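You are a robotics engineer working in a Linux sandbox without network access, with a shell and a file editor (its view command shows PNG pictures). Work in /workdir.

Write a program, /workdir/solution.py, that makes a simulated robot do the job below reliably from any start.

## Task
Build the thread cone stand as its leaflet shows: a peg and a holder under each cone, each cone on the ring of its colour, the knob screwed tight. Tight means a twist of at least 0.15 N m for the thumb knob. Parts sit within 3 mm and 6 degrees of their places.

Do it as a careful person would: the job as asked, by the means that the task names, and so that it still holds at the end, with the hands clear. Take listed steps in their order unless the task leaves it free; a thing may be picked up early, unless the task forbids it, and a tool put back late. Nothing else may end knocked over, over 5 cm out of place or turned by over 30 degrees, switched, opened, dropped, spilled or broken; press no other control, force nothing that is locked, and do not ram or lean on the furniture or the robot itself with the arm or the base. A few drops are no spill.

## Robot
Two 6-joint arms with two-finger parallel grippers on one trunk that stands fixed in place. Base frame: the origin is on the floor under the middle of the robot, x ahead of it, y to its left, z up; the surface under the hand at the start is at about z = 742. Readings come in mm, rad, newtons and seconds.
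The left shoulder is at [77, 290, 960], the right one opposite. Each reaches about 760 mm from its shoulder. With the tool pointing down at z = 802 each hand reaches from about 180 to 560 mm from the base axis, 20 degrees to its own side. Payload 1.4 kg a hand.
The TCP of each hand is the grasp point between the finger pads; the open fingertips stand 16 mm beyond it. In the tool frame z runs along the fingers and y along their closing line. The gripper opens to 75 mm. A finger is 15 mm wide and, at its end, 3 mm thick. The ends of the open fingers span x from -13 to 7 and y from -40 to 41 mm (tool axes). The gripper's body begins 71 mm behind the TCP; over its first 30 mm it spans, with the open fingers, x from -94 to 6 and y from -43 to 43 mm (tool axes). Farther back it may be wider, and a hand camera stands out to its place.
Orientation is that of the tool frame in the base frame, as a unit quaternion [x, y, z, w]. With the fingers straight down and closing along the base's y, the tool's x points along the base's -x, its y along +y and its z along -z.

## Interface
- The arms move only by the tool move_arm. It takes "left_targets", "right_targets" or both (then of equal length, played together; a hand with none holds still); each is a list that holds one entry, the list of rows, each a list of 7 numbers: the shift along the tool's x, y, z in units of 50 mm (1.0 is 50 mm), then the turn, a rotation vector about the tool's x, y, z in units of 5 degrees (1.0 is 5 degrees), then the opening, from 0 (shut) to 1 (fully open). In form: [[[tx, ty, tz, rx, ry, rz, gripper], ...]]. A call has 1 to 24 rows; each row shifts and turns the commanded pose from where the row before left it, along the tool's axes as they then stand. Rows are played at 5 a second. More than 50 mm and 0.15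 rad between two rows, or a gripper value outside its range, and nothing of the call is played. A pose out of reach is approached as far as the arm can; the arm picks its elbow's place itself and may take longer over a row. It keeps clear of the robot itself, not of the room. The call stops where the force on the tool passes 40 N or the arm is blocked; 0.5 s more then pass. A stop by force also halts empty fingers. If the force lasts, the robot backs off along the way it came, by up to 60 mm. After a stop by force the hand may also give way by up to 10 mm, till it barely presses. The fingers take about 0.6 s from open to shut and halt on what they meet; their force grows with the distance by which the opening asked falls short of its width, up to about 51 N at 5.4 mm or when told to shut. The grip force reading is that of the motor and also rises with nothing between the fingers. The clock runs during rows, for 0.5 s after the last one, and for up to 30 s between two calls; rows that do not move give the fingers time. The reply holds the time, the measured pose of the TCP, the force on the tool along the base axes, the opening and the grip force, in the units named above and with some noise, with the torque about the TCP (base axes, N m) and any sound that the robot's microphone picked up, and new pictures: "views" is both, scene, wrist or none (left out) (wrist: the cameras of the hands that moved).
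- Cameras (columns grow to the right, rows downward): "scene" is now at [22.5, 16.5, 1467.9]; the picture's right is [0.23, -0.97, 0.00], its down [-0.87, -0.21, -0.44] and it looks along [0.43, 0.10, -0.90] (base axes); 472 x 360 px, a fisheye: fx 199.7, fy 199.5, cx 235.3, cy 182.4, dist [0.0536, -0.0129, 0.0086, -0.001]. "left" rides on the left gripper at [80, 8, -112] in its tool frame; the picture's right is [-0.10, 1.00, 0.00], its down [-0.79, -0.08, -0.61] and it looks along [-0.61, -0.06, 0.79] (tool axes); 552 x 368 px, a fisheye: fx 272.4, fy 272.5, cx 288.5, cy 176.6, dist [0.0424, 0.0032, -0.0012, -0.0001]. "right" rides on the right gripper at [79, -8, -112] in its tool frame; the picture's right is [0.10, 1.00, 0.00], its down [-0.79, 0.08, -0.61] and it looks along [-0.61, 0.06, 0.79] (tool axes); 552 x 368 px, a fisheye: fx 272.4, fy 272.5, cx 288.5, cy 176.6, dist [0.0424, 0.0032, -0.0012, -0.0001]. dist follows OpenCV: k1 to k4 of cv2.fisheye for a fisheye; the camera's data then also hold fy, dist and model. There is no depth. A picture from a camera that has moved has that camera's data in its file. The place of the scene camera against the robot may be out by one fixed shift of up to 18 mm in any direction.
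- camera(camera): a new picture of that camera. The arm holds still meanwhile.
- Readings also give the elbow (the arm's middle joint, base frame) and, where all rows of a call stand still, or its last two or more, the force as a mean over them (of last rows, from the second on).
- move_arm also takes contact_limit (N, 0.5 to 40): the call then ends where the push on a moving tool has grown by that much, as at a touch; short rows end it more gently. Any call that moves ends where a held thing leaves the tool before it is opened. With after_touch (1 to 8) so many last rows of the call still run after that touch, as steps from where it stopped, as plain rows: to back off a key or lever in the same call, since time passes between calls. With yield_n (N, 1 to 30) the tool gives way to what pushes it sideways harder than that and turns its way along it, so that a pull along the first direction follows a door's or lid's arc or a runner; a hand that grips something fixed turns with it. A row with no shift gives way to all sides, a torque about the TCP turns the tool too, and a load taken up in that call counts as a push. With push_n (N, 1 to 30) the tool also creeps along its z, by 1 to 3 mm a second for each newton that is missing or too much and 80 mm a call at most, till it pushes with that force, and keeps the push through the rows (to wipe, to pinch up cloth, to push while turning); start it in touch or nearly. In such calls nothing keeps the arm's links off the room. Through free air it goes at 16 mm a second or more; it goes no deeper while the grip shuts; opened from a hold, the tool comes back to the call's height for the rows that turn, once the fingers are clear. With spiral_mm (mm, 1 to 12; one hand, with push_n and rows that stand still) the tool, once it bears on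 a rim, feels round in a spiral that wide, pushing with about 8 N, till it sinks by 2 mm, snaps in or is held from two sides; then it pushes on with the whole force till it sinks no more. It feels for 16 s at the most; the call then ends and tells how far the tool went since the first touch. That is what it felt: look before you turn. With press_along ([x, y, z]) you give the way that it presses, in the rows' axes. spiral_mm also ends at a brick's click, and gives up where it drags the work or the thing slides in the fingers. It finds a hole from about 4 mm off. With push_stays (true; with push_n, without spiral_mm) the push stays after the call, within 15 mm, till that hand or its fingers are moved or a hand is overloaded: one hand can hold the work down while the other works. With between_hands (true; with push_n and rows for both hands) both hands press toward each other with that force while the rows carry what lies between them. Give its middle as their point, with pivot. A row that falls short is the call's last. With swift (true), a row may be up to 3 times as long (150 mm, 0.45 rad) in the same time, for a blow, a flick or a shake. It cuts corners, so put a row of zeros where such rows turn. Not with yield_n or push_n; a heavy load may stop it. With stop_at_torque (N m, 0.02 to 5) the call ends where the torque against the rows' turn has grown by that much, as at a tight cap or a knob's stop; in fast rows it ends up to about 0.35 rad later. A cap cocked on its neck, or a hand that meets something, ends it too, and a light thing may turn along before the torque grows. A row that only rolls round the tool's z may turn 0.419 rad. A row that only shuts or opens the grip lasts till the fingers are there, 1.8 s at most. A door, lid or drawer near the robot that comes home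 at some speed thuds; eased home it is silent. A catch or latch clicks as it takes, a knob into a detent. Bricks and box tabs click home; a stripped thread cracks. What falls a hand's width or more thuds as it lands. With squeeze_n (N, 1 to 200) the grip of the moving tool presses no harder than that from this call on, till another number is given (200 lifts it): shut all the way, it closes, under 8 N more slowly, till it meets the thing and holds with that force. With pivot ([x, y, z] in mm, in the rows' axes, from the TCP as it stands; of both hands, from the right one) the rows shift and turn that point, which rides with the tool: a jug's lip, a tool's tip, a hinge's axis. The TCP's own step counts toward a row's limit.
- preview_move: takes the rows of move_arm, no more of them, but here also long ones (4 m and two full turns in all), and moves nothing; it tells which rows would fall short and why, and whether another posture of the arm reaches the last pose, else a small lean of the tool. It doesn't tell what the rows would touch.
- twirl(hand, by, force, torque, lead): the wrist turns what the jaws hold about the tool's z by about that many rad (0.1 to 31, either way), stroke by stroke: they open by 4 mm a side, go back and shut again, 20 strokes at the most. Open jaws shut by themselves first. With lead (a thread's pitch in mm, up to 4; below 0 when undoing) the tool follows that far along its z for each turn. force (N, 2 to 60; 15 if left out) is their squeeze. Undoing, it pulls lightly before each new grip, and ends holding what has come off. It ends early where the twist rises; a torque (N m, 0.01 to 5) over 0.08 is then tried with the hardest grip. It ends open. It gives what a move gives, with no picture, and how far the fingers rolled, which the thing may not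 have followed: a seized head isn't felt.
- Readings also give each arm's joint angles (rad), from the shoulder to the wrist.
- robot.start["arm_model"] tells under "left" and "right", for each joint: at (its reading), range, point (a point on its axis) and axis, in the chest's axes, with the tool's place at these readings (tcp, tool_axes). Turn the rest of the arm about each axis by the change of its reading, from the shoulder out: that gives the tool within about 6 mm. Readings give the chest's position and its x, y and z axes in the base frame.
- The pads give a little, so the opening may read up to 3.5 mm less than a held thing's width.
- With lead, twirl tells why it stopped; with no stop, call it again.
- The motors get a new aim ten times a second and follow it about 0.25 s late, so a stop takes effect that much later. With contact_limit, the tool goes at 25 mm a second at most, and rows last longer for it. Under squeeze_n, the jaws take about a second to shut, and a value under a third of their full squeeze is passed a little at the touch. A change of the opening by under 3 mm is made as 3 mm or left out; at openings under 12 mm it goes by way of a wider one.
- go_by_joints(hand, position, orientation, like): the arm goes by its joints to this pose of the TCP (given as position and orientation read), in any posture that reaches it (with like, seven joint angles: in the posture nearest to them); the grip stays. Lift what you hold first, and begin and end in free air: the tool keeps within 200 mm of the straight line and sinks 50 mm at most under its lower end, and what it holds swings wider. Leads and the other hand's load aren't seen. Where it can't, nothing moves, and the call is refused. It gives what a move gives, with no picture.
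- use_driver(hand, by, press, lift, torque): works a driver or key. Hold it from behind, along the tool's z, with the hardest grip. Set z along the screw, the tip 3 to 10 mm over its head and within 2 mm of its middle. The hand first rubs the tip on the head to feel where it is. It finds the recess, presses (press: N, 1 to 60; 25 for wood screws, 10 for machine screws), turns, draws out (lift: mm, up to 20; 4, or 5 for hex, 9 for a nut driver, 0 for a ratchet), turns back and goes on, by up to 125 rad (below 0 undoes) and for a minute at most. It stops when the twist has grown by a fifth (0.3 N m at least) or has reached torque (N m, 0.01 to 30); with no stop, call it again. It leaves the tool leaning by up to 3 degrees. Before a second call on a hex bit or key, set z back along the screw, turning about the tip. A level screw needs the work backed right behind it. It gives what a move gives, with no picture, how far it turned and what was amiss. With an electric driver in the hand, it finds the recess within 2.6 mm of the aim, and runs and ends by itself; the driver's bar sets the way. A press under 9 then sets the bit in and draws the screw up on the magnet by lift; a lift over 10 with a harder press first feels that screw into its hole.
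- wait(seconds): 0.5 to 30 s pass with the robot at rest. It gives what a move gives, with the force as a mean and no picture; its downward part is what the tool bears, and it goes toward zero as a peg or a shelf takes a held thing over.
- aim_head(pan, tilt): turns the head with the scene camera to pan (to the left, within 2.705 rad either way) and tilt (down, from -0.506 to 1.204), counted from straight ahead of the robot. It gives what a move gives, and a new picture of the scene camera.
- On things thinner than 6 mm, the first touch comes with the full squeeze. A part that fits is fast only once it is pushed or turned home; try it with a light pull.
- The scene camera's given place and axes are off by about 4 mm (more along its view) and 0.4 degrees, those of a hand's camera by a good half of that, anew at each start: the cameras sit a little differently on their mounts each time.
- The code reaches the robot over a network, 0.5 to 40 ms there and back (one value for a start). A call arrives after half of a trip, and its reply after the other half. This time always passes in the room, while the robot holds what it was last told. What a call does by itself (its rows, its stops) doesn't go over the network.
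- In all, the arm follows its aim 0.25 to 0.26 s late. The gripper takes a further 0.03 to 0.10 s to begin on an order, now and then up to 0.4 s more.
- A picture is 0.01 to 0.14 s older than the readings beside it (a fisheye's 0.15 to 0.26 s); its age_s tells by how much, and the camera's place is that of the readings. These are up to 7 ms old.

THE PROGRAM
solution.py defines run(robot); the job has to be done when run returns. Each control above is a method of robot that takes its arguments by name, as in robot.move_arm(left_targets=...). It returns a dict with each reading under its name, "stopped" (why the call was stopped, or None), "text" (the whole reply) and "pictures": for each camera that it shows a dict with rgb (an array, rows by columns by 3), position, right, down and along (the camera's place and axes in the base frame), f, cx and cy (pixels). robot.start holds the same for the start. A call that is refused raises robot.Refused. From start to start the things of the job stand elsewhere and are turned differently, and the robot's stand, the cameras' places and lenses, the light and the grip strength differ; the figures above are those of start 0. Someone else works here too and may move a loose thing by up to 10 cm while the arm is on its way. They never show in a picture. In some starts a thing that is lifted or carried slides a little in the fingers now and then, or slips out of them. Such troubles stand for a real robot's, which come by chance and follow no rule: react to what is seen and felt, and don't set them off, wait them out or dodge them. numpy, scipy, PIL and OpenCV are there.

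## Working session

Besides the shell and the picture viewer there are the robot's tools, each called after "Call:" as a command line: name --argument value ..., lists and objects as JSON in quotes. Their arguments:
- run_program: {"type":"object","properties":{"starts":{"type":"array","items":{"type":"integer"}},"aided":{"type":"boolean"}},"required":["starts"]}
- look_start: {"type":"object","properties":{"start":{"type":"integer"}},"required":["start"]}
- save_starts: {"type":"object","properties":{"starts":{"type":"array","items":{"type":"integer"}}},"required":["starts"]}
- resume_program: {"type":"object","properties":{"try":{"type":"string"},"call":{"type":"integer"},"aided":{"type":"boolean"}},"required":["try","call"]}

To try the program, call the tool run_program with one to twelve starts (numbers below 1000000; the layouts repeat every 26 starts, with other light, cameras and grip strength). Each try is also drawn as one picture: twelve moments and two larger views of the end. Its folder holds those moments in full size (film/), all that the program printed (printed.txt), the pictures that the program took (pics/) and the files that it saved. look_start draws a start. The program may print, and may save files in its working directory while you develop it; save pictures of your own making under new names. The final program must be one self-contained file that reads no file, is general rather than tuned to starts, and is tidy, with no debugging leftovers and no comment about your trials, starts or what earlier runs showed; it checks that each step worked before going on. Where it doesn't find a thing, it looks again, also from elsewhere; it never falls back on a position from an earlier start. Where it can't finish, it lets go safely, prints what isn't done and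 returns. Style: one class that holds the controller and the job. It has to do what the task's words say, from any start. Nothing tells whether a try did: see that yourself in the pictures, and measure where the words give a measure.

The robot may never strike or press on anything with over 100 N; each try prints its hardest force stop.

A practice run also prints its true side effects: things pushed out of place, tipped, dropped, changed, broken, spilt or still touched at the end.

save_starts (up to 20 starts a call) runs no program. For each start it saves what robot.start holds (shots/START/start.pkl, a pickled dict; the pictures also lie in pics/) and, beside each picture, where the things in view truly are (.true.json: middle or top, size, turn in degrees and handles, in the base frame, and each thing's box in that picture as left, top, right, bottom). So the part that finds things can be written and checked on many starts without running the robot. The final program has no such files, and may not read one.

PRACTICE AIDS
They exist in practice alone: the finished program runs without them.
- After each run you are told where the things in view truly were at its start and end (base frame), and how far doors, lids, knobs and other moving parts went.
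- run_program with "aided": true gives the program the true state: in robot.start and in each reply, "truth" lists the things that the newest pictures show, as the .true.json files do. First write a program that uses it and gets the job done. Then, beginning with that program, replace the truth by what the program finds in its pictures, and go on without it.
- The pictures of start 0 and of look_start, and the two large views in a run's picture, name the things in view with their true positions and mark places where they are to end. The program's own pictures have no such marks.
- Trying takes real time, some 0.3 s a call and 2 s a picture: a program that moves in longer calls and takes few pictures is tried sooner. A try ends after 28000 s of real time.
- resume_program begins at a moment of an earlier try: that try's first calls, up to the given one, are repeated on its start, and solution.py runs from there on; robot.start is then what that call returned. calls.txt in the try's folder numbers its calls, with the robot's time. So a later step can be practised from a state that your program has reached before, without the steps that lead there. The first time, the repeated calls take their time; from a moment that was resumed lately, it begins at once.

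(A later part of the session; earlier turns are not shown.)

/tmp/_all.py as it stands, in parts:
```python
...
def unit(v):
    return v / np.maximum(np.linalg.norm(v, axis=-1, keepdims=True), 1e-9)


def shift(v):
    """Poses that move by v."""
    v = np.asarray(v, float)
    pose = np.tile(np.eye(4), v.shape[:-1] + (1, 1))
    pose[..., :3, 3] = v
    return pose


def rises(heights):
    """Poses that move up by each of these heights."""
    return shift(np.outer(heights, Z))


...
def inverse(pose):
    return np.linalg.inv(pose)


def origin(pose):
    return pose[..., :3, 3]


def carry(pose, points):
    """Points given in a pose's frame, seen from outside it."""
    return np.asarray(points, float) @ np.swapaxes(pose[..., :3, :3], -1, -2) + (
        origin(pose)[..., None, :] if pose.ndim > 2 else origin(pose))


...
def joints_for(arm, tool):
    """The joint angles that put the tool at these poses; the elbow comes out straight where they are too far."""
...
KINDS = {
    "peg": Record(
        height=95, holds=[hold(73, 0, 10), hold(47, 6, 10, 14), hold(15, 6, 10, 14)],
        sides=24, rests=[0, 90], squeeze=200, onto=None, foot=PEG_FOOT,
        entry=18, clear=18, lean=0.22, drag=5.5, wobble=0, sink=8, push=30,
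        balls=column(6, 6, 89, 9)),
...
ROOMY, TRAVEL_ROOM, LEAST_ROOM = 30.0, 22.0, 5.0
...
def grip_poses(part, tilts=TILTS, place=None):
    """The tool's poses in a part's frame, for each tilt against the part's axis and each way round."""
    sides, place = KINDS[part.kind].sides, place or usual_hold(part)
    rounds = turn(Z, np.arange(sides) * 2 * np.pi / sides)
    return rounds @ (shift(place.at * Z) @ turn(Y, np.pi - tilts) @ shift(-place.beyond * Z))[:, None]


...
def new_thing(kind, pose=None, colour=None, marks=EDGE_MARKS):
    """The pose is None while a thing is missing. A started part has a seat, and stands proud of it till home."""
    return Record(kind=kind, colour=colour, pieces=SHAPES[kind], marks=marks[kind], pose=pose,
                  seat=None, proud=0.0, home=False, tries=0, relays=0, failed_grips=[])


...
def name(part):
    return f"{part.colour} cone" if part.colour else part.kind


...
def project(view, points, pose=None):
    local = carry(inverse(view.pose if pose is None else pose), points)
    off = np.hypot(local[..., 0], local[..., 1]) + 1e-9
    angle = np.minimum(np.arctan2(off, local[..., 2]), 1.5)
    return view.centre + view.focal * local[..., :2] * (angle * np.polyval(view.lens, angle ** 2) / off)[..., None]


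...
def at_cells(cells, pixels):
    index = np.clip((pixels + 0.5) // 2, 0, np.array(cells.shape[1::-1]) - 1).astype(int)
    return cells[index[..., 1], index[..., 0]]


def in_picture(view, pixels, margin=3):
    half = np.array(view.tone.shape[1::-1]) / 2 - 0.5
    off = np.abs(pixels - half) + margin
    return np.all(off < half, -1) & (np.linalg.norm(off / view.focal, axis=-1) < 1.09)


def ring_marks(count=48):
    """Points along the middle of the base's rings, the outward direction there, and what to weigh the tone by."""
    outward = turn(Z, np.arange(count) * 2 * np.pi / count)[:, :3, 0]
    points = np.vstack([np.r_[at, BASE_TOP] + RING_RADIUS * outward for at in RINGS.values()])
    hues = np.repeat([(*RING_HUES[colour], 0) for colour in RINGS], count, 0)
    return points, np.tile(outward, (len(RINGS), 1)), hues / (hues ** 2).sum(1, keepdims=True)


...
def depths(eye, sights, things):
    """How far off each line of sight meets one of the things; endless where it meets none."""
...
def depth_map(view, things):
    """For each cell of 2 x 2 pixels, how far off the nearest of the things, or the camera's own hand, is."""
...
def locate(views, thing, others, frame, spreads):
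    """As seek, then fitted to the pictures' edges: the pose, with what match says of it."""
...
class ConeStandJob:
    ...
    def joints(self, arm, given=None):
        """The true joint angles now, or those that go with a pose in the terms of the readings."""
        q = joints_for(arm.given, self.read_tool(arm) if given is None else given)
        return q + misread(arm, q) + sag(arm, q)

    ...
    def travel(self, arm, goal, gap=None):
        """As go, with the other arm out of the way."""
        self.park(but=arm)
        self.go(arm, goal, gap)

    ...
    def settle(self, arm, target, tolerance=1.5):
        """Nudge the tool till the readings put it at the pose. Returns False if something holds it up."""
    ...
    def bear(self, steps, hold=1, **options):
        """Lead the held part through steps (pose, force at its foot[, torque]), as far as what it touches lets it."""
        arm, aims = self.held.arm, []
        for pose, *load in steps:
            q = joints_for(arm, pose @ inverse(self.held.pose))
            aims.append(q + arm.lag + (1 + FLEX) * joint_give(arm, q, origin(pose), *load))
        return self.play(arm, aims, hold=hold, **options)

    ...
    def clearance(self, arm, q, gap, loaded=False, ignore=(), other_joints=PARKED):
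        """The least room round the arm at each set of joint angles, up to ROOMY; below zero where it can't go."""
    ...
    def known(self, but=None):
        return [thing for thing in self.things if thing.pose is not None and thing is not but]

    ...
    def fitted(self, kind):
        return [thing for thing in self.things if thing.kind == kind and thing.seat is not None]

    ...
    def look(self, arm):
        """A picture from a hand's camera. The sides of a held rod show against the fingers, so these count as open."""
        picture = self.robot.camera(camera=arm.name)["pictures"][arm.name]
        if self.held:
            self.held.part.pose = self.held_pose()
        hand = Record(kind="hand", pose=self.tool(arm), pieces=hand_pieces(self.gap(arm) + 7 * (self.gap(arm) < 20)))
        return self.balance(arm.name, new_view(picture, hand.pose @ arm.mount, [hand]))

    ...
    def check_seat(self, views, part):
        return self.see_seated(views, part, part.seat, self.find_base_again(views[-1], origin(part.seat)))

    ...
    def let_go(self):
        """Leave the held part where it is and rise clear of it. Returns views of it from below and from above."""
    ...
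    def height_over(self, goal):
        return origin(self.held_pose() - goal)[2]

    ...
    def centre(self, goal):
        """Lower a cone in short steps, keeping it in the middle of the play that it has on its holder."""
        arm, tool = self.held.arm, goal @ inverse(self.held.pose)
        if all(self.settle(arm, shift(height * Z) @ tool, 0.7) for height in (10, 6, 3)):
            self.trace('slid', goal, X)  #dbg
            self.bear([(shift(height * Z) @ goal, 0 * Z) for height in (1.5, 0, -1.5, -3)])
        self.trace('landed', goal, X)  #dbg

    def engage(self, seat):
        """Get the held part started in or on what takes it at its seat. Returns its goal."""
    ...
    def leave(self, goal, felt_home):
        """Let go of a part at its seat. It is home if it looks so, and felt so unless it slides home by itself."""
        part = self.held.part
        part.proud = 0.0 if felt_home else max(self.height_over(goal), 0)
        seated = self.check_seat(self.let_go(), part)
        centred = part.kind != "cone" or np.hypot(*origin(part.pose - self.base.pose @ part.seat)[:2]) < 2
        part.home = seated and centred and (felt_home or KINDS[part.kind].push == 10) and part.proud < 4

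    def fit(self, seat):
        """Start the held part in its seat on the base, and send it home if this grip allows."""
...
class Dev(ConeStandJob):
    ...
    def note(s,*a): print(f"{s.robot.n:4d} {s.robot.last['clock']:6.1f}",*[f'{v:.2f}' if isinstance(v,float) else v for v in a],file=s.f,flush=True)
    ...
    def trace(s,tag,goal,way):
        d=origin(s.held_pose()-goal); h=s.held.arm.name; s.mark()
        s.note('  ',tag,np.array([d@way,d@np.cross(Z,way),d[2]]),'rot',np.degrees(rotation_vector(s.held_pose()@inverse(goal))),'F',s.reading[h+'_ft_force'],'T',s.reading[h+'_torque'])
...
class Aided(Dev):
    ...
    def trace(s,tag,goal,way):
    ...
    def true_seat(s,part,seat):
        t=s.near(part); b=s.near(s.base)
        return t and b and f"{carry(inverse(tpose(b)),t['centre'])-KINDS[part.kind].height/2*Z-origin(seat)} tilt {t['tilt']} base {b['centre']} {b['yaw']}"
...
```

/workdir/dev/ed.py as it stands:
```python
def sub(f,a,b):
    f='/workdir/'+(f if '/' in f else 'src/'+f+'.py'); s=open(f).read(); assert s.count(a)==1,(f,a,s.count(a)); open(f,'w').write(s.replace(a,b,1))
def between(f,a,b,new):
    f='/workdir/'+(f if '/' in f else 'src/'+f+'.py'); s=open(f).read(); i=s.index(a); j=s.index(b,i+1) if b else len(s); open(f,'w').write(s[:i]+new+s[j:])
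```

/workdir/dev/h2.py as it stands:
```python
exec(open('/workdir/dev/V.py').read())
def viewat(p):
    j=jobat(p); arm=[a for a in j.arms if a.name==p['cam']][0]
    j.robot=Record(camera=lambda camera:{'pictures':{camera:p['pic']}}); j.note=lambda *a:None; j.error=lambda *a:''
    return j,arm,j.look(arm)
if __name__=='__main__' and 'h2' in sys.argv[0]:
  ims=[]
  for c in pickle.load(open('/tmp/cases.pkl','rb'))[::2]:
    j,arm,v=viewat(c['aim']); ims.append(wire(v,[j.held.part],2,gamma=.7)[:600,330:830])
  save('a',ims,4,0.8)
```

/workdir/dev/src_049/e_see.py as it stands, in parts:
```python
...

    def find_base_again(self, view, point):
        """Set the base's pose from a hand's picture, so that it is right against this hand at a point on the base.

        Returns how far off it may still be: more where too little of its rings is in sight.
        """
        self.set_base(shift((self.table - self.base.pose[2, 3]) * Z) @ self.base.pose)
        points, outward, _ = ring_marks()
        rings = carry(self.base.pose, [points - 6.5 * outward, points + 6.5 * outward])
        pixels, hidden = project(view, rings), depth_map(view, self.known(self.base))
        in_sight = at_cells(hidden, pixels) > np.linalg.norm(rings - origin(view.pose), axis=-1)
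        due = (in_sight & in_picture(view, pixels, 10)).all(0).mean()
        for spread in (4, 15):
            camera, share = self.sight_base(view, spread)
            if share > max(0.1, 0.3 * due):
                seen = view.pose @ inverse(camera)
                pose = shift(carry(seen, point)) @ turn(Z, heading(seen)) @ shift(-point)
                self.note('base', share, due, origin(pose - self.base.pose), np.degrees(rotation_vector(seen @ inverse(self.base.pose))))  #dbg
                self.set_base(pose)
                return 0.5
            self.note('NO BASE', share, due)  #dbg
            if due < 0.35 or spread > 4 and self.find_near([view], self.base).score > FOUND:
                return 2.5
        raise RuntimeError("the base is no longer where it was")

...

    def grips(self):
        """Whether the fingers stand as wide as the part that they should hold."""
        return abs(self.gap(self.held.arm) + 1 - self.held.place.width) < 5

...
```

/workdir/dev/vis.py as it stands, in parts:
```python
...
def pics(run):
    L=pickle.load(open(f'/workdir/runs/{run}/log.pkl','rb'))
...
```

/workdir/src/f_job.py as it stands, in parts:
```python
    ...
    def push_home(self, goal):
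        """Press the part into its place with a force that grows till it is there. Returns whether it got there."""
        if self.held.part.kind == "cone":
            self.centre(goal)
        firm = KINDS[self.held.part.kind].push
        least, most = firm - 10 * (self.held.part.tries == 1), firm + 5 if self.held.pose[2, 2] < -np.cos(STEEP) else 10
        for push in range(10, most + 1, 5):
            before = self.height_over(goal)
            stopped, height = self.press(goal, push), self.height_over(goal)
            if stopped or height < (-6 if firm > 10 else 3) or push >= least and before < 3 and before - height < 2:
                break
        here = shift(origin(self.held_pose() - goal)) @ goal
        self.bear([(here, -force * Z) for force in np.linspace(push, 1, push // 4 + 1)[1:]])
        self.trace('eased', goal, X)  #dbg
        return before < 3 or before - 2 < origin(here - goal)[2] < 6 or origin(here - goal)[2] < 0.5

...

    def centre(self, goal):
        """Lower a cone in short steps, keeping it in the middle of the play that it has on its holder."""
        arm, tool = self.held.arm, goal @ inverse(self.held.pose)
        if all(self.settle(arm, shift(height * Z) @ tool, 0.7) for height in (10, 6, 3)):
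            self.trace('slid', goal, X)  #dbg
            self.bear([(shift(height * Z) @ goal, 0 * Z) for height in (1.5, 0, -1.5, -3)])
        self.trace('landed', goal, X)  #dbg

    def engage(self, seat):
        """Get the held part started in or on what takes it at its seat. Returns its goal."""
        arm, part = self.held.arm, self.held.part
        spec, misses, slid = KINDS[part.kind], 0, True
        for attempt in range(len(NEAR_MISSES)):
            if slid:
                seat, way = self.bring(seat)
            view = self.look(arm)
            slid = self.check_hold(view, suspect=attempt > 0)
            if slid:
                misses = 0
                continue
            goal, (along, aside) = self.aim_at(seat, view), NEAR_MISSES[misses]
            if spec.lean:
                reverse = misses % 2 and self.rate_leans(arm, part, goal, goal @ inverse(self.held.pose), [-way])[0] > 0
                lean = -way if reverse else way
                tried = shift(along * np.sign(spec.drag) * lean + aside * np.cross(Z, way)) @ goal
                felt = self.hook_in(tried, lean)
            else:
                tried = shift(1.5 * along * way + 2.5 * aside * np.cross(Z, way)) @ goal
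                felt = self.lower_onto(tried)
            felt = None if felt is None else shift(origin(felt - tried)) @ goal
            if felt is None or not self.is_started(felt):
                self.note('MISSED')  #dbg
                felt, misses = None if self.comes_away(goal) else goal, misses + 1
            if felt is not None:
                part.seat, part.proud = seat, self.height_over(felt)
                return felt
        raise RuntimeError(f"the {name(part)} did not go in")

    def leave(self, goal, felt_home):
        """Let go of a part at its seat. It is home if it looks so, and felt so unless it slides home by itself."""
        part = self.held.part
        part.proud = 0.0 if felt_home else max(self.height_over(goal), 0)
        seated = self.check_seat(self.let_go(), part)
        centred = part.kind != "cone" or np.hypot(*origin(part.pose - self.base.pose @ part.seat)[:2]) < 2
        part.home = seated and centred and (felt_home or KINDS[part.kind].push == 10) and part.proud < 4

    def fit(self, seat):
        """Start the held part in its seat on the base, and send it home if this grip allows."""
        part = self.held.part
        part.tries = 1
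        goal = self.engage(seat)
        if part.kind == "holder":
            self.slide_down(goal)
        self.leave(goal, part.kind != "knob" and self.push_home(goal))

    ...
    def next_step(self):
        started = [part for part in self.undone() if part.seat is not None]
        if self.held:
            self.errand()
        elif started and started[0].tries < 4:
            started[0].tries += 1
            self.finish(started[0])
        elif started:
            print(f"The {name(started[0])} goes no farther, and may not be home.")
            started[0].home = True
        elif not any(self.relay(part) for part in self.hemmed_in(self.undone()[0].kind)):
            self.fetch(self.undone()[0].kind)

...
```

```bash
cd /workdir && cat > /tmp/e4.py <<'E'
exec(open('/workdir/dev/ed.py').read())
between('f_job','    def centre(self, goal):','    def engage(','''    def centre(self, goal):
        """Lower a cone in short steps, in the middle of its play on the holder. Returns whether it came down freely."""
        arm, tool = self.held.arm, goal @ inverse(self.held.pose)
        free = all(self.settle(arm, shift(height * Z) @ tool, 0.7) for height in (10, 6, 3))
        self.trace('slid', goal, X); self.trace('eased', goal, X)  #dbg
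        return free and not self.bear([(shift(height * Z) @ goal, 0 * Z) for height in (1.5, 0)])

''')
sub('f_job','''        if self.held.part.kind == "cone":
            self.centre(goal)
''','''        if self.held.part.kind == "cone" and self.centre(goal):
            return True
''')
between('f_job','    def leave(self','    def fit(self','''    def leave(self, goal, felt_home):
        """Let go of a part at its seat. It is home if it looks so, and felt so unless it slides home by itself."""
        arm, part = self.held.arm, self.held.part
        part.proud = 0.0 if felt_home else max(self.height_over(goal), 0)
        views = self.let_go()
        down = self.check_seat(views, part) and (felt_home or KINDS[part.kind].push == 10) and part.proud < 4
        part.home = down and (part.kind != "cone" or self.is_centred(arm, part, views[-1]))

''')
sub('e_see','''    def find_base_again(self, view, point):''','''    def rings_in_sight(self, view, pose):
        """The share of the base's rings that a view's camera can see from a pose, past all things and its own hand."""
        points, outward, _ = ring_marks()
        rings = carry(self.base.pose, [points - 6.5 * outward, points + 6.5 * outward])
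        pixels, away = project(view, rings, pose), rings - origin(pose)
        clear = depths(origin(pose), unit(away), self.known(self.base)) > np.linalg.norm(away, axis=-1)
        return (clear & np.isinf(at_cells(depth_map(view, []), pixels)) & in_picture(view, pixels, 10)).all(0).mean()

    def find_base_again(self, view, point):''')
sub('e_see','''        points, outward, _ = ring_marks()
        rings = carry(self.base.pose, [points - 6.5 * outward, points + 6.5 * outward])
        pixels, hidden = project(view, rings), depth_map(view, self.known(self.base))
        in_sight = at_cells(hidden, pixels) > np.linalg.norm(rings - origin(view.pose), axis=-1)
        due = (in_sight & in_picture(view, pixels, 10)).all(0).mean()
''','''        due = self.rings_in_sight(view, view.pose)
''')
sub('e_see','''    def grips(self):''','''    def look_with_rings(self, arm, part, view):
        """In place of a view: one of a fitted part from where the hand sees most of the base's rings with it."""
        tools = (rises([70, 110])[:, None, None] @ part.pose @ grip_poses(part)).reshape(-1, 4, 4)
        stations = joints_for(arm, tools)
        free = self.clearance(arm, stations, arm.gap) > TRAVEL_ROOM - 5
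        if not free.any():
            return view
        shares = np.array([self.rings_in_sight(view, tool @ arm.mount) for tool in tools[free]])
        worth = shares - 0.03 * np.linalg.norm(stations[free] - self.joints(arm), axis=1)
        self.note('ELSEWHERE', free.sum(), shares[worth.argmax()], np.degrees(np.arccos(-tools[free][worth.argmax()][2, 2])))  #dbg
        self.travel(arm, stations[free][worth.argmax()])
        return self.look(arm)

    def is_centred(self, arm, cone, view):
        """Whether a cone stands in the middle of its ring, as nearly as can be told."""
        spread = self.find_base_again(view, origin(cone.seat))
        if spread > 1:
            view = self.look_with_rings(arm, cone, view)
            spread = self.find_base_again(view, origin(cone.seat))
        home = self.base.pose @ cone.seat
        found = locate([view], new_thing("cone", home, cone.colour), self.known(cone), home, [2, 2, 1, 0.2, 0.2, 0])
        self.note('CENTRE', name(cone), spread, origin(found.pose - home), found.score, found.shown, 'true', self.true_seat(cone, cone.seat))  #dbg
        return np.hypot(*origin(found.pose - home)[:2]) < 1.6 + 0.4 * spread

    def grips(self):''')
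sub('f_job','''goes no farther, and may not be home.''','''sits no better after several tries, and may not be home.''')
E
python /tmp/e4.py; cat > dev/s10.py <<'E'
exec(open('/workdir/dev/h2.py').read())
seen=set()
for d in sorted(glob.glob('/workdir/runs/05[1-3]*')):
    run=os.path.basename(d); L=open(d+'/notes.txt').read().split('\n'); ns={}; after=False
    for l in L:
        w=l.split()
        if '=====' in l: tag=' '.join(w[3:8] if w[3]=='FINISH' else w[3:7]); after=False
        if ' eased ' in l: after=True
        if 'NO BASE' in l and 'cone' in tag and after and (run,tag) not in seen: ns[int(w[0])]=(tag,w[-1]); seen.add((run,tag))
    for p in pics(run):
        if p['n'] not in ns: continue
        j,arm,v=viewat(p); tool=origin(j.tool(arm)); part=min(j.fitted('cone'),key=lambda t:np.linalg.norm((origin(t.pose)-tool)[:2]))
        o=[]; j.note=lambda *a:o.extend(np.round(a[1:],2)); j.follow=lambda arm,path,gap=None:o.append(len(path)); j.look=lambda arm:None
        t=time.time(); j.look_with_rings(arm,part,v); print(run[9:],*ns[p['n']],j.rings_in_sight(v,v.pose).round(2),'->',*o,round(time.time()-t,1))
E
python dev/s10.py
```

```text
121 red cone left 60.00 0.01 0.01 -> 104.0 0.44 19.97 3 0.3
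121 FINISH red cone left 20.00 0.01 0.02 -> 96.0 0.44 19.79 1 0.2
131 FINISH yellow cone right 20.00 0.02 0.02 -> 91.0 0.43 19.74 1 0.2
131 green cone left 65.00 0.00 0.0 -> 36.0 0.07 44.91 2 0.1
131 FINISH green cone left 60.00 0.00 0.0 -> 32.0 0.06 44.94 2 0.1
154 yellow cone right 20.00 0.01 0.01 -> 115.0 0.47 10.19 2 0.3
155 green cone left 20.00 0.03 0.02 -> 84.0 0.44 19.83 2 0.2
155 FINISH green cone left 20.00 0.02 0.02 -> 86.0 0.44 20.17 2 0.3
155 red cone right 60.00 0.00 0.0 -> 58.0 0.1 34.71 2 0.2
178 green cone left 20.00 0.01 0.02 -> 115.0 0.48 9.96 2 0.2
178 FINISH green cone left 20.00 0.00 0.0 -> 111.0 0.48 9.81 2 0.2
131 FINISH green cone left 50.00 0.06 0.06 -> 34.0 0.06 45.6 2 0.1
131 FINISH green cone left 60.00 0.00 0.0 -> 35.0 0.05 45.32 2 0.1
131 FINISH yellow cone right 20.00 0.00 0.01 -> 96.0 0.13 20.0 1 0.2
131 FINISH yellow cone right 50.00 0.05 0.05 -> 98.0 0.15 19.94 2 0.2
178 FINISH green cone right -20.00 0.11 0.09 -> 116.0 0.29 0.56 2 0.3
178 FINISH green cone left 20.00 0.01 0.0 -> 111.0 0.22 9.98 2 0.3
```

```bash
cd /workdir; ls; ls dev; wc -l src/*; cat dev/b.sh dev/final.sh dev/m0.py
```

```text
dev
pics
runs
shots
solution.py
src
start0
v
L.py
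V.py
acc.py
aided.py
b.sh
c.sh
cal.pkl
calfit.py
calib_53.pkl
calib_60.pkl
chk.py
crops.py
data_27.pkl
data_29.pkl
data_33.pkl
data_35.pkl
data_38.pkl
data_40.pkl
data_48.pkl
dry.py
ed.py
fake.py
final.sh
final_042.py
final_045.py
final_049.py
h1.py
h2.py
h3.py
h4.py
h5.py
h6.py
h7.py
judge.py
k1.py
k10.py
k11.py
k12.py
k13.py
k14.py
k15.py
k16.py
k17.py
k18.py
k19.py
k2.py
k20.py
k3.py
k4.py
k5.py
k6.py
k7.py
k8.py
k9.py
kin.py
lay.py
leaflets.pkl
m0.py
m1.py
m10.py
m11.py
m12.py
m13.py
m14.py
m15.py
m2.py
m3.py
m4.py
m5.py
m6.py
m7.py
m8.py
m9.py
mk.sh
mkdata.py
mont.py
mv.py
n.sh
o.py
p1.py
p2.py
p3.py
p4.py
p5.py
p6.py
p7.py
p8.py
p9.py
pl.sh
plan.py
plan_test.py
q1.py
q10.py
q11.py
q12.py
q2.py
q3.py
q4.py
q5.py
q6.py
q7.py
q8.py
q9.py
r1.py
r2.py
r3.py
r4.py
r5.py
r6.py
r7.py
r8.py
r9.py
s.sh
s1.py
s10.py
s2.py
s3.py
s4.py
s5.py
s6.py
s7.py
s8.py
s9.py
sag.py
shape.py
src_026
src_030
src_033
src_035
src_041
src_042
src_045
src_049
st.py
sv.py
t.py
t2.py
tags.py
tilts.py
vis.py
x1.py
x10.py
x11.py
x2.py
x3.py
x4.py
x5.py
x6.py
x7.py
x8.py
x9.py
xlib.py
ylib.py
   180 src/a_geom.py
   252 src/b_parts.py
   352 src/c_vision.py
   320 src/d_motion.py
   336 src/e_see.py
   508 src/f_job.py
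  1948 total
cd /workdir; cat src/[a-f]_*.py dev/aided.py $1 > solution.py; python dev/chk.py solution.py
cd /workdir
( cat src/[a-f]_*.py | grep -v '#dbg$'; printf '\n\ndef run(robot):\n    ConeStandJob(robot).run()\n' ) > solution.py
python dev/chk.py solution.py
def main(job): job.run()
```

```bash
cd /workdir; diff -r dev/src_049 src
```

```text
diff -r dev/src_049/e_see.py src/e_see.py
217a218,225
>     def rings_in_sight(self, view, pose):
>         """The share of the base's rings that a view's camera can see from a pose, past all things and its own hand."""
>         points, outward, _ = ring_marks()
>         rings = carry(self.base.pose, [points - 6.5 * outward, points + 6.5 * outward])
>         pixels, away = project(view, rings, pose), rings - origin(pose)
>         clear = depths(origin(pose), unit(away), self.known(self.base)) > np.linalg.norm(away, axis=-1)
>         return (clear & np.isinf(at_cells(depth_map(view, []), pixels)) & in_picture(view, pixels, 10)).all(0).mean()
> 
224,228c232
<         points, outward, _ = ring_marks()
<         rings = carry(self.base.pose, [points - 6.5 * outward, points + 6.5 * outward])
<         pixels, hidden = project(view, rings), depth_map(view, self.known(self.base))
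<         in_sight = at_cells(hidden, pixels) > np.linalg.norm(rings - origin(view.pose), axis=-1)
<         due = (in_sight & in_picture(view, pixels, 10)).all(0).mean()
---
>         due = self.rings_in_sight(view, view.pose)
278a283,306
> 
>     def look_with_rings(self, arm, part, view):
>         """In place of a view: one of a fitted part from where the hand sees most of the base's rings with it."""
>         tools = (rises([70, 110])[:, None, None] @ part.pose @ grip_poses(part)).reshape(-1, 4, 4)
>         stations = joints_for(arm, tools)
>         free = self.clearance(arm, stations, arm.gap) > TRAVEL_ROOM - 5
>         if not free.any():
>             return view
>         shares = np.array([self.rings_in_sight(view, tool @ arm.mount) for tool in tools[free]])
>         worth = shares - 0.03 * np.linalg.norm(stations[free] - self.joints(arm), axis=1)
>         self.note('ELSEWHERE', free.sum(), shares[worth.argmax()], np.degrees(np.arccos(-tools[free][worth.argmax()][2, 2])))  #dbg
>         self.travel(arm, stations[free][worth.argmax()])
>         return self.look(arm)
> 
>     def is_centred(self, arm, cone, view):
>         """Whether a cone stands in the middle of its ring, as nearly as can be told."""
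>         spread = self.find_base_again(view, origin(cone.seat))
>         if spread > 1:
>             view = self.look_with_rings(arm, cone, view)
>             spread = self.find_base_again(view, origin(cone.seat))
>         home = self.base.pose @ cone.seat
>         found = locate([view], new_thing("cone", home, cone.colour), self.known(cone), home, [2, 2, 1, 0.2, 0.2, 0])
>         self.note('CENTRE', name(cone), spread, origin(found.pose - home), found.score, found.shown, 'true', self.true_seat(cone, cone.seat))  #dbg
>         return np.hypot(*origin(found.pose - home)[:2]) < 1.6 + 0.4 * spread
diff -r dev/src_049/f_job.py src/f_job.py
176a177,178
>         if self.held.part.kind == "cone" and self.centre(goal):
>             return True
190c192
<         """Lower the part along its peg."""
---
>         """Lower a holder along its peg."""
194a197,203
>     def centre(self, goal):
>         """Lower a cone in short steps, in the middle of its play on the holder. Returns whether it came down freely."""
>         arm, tool = self.held.arm, goal @ inverse(self.held.pose)
>         free = all(self.settle(arm, shift(height * Z) @ tool, 0.7) for height in (10, 6, 3))
>         self.trace('slid', goal, X); self.trace('eased', goal, X)  #dbg
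>         return free and not self.bear([(shift(height * Z) @ goal, 0 * Z) for height in (1.5, 0)])
> 
227c236
<         part = self.held.part
---
>         arm, part = self.held.arm, self.held.part
229,230c238,240
<         seated = self.check_seat(self.let_go(), part)
<         part.home = seated and (felt_home or KINDS[part.kind].push == 10) and part.proud < 4
---
>         views = self.let_go()
>         down = self.check_seat(views, part) and (felt_home or KINDS[part.kind].push == 10) and part.proud < 4
>         part.home = down and (part.kind != "cone" or self.is_centred(arm, part, views[-1]))
237c247
<         if KINDS[part.kind].entry > 20:
---
>         if part.kind == "holder":
456c466
<             print(f"The {name(started[0])} goes no farther, and may not be home.")
---
>             print(f"The {name(started[0])} sits no better after several tries, and may not be home.")
```

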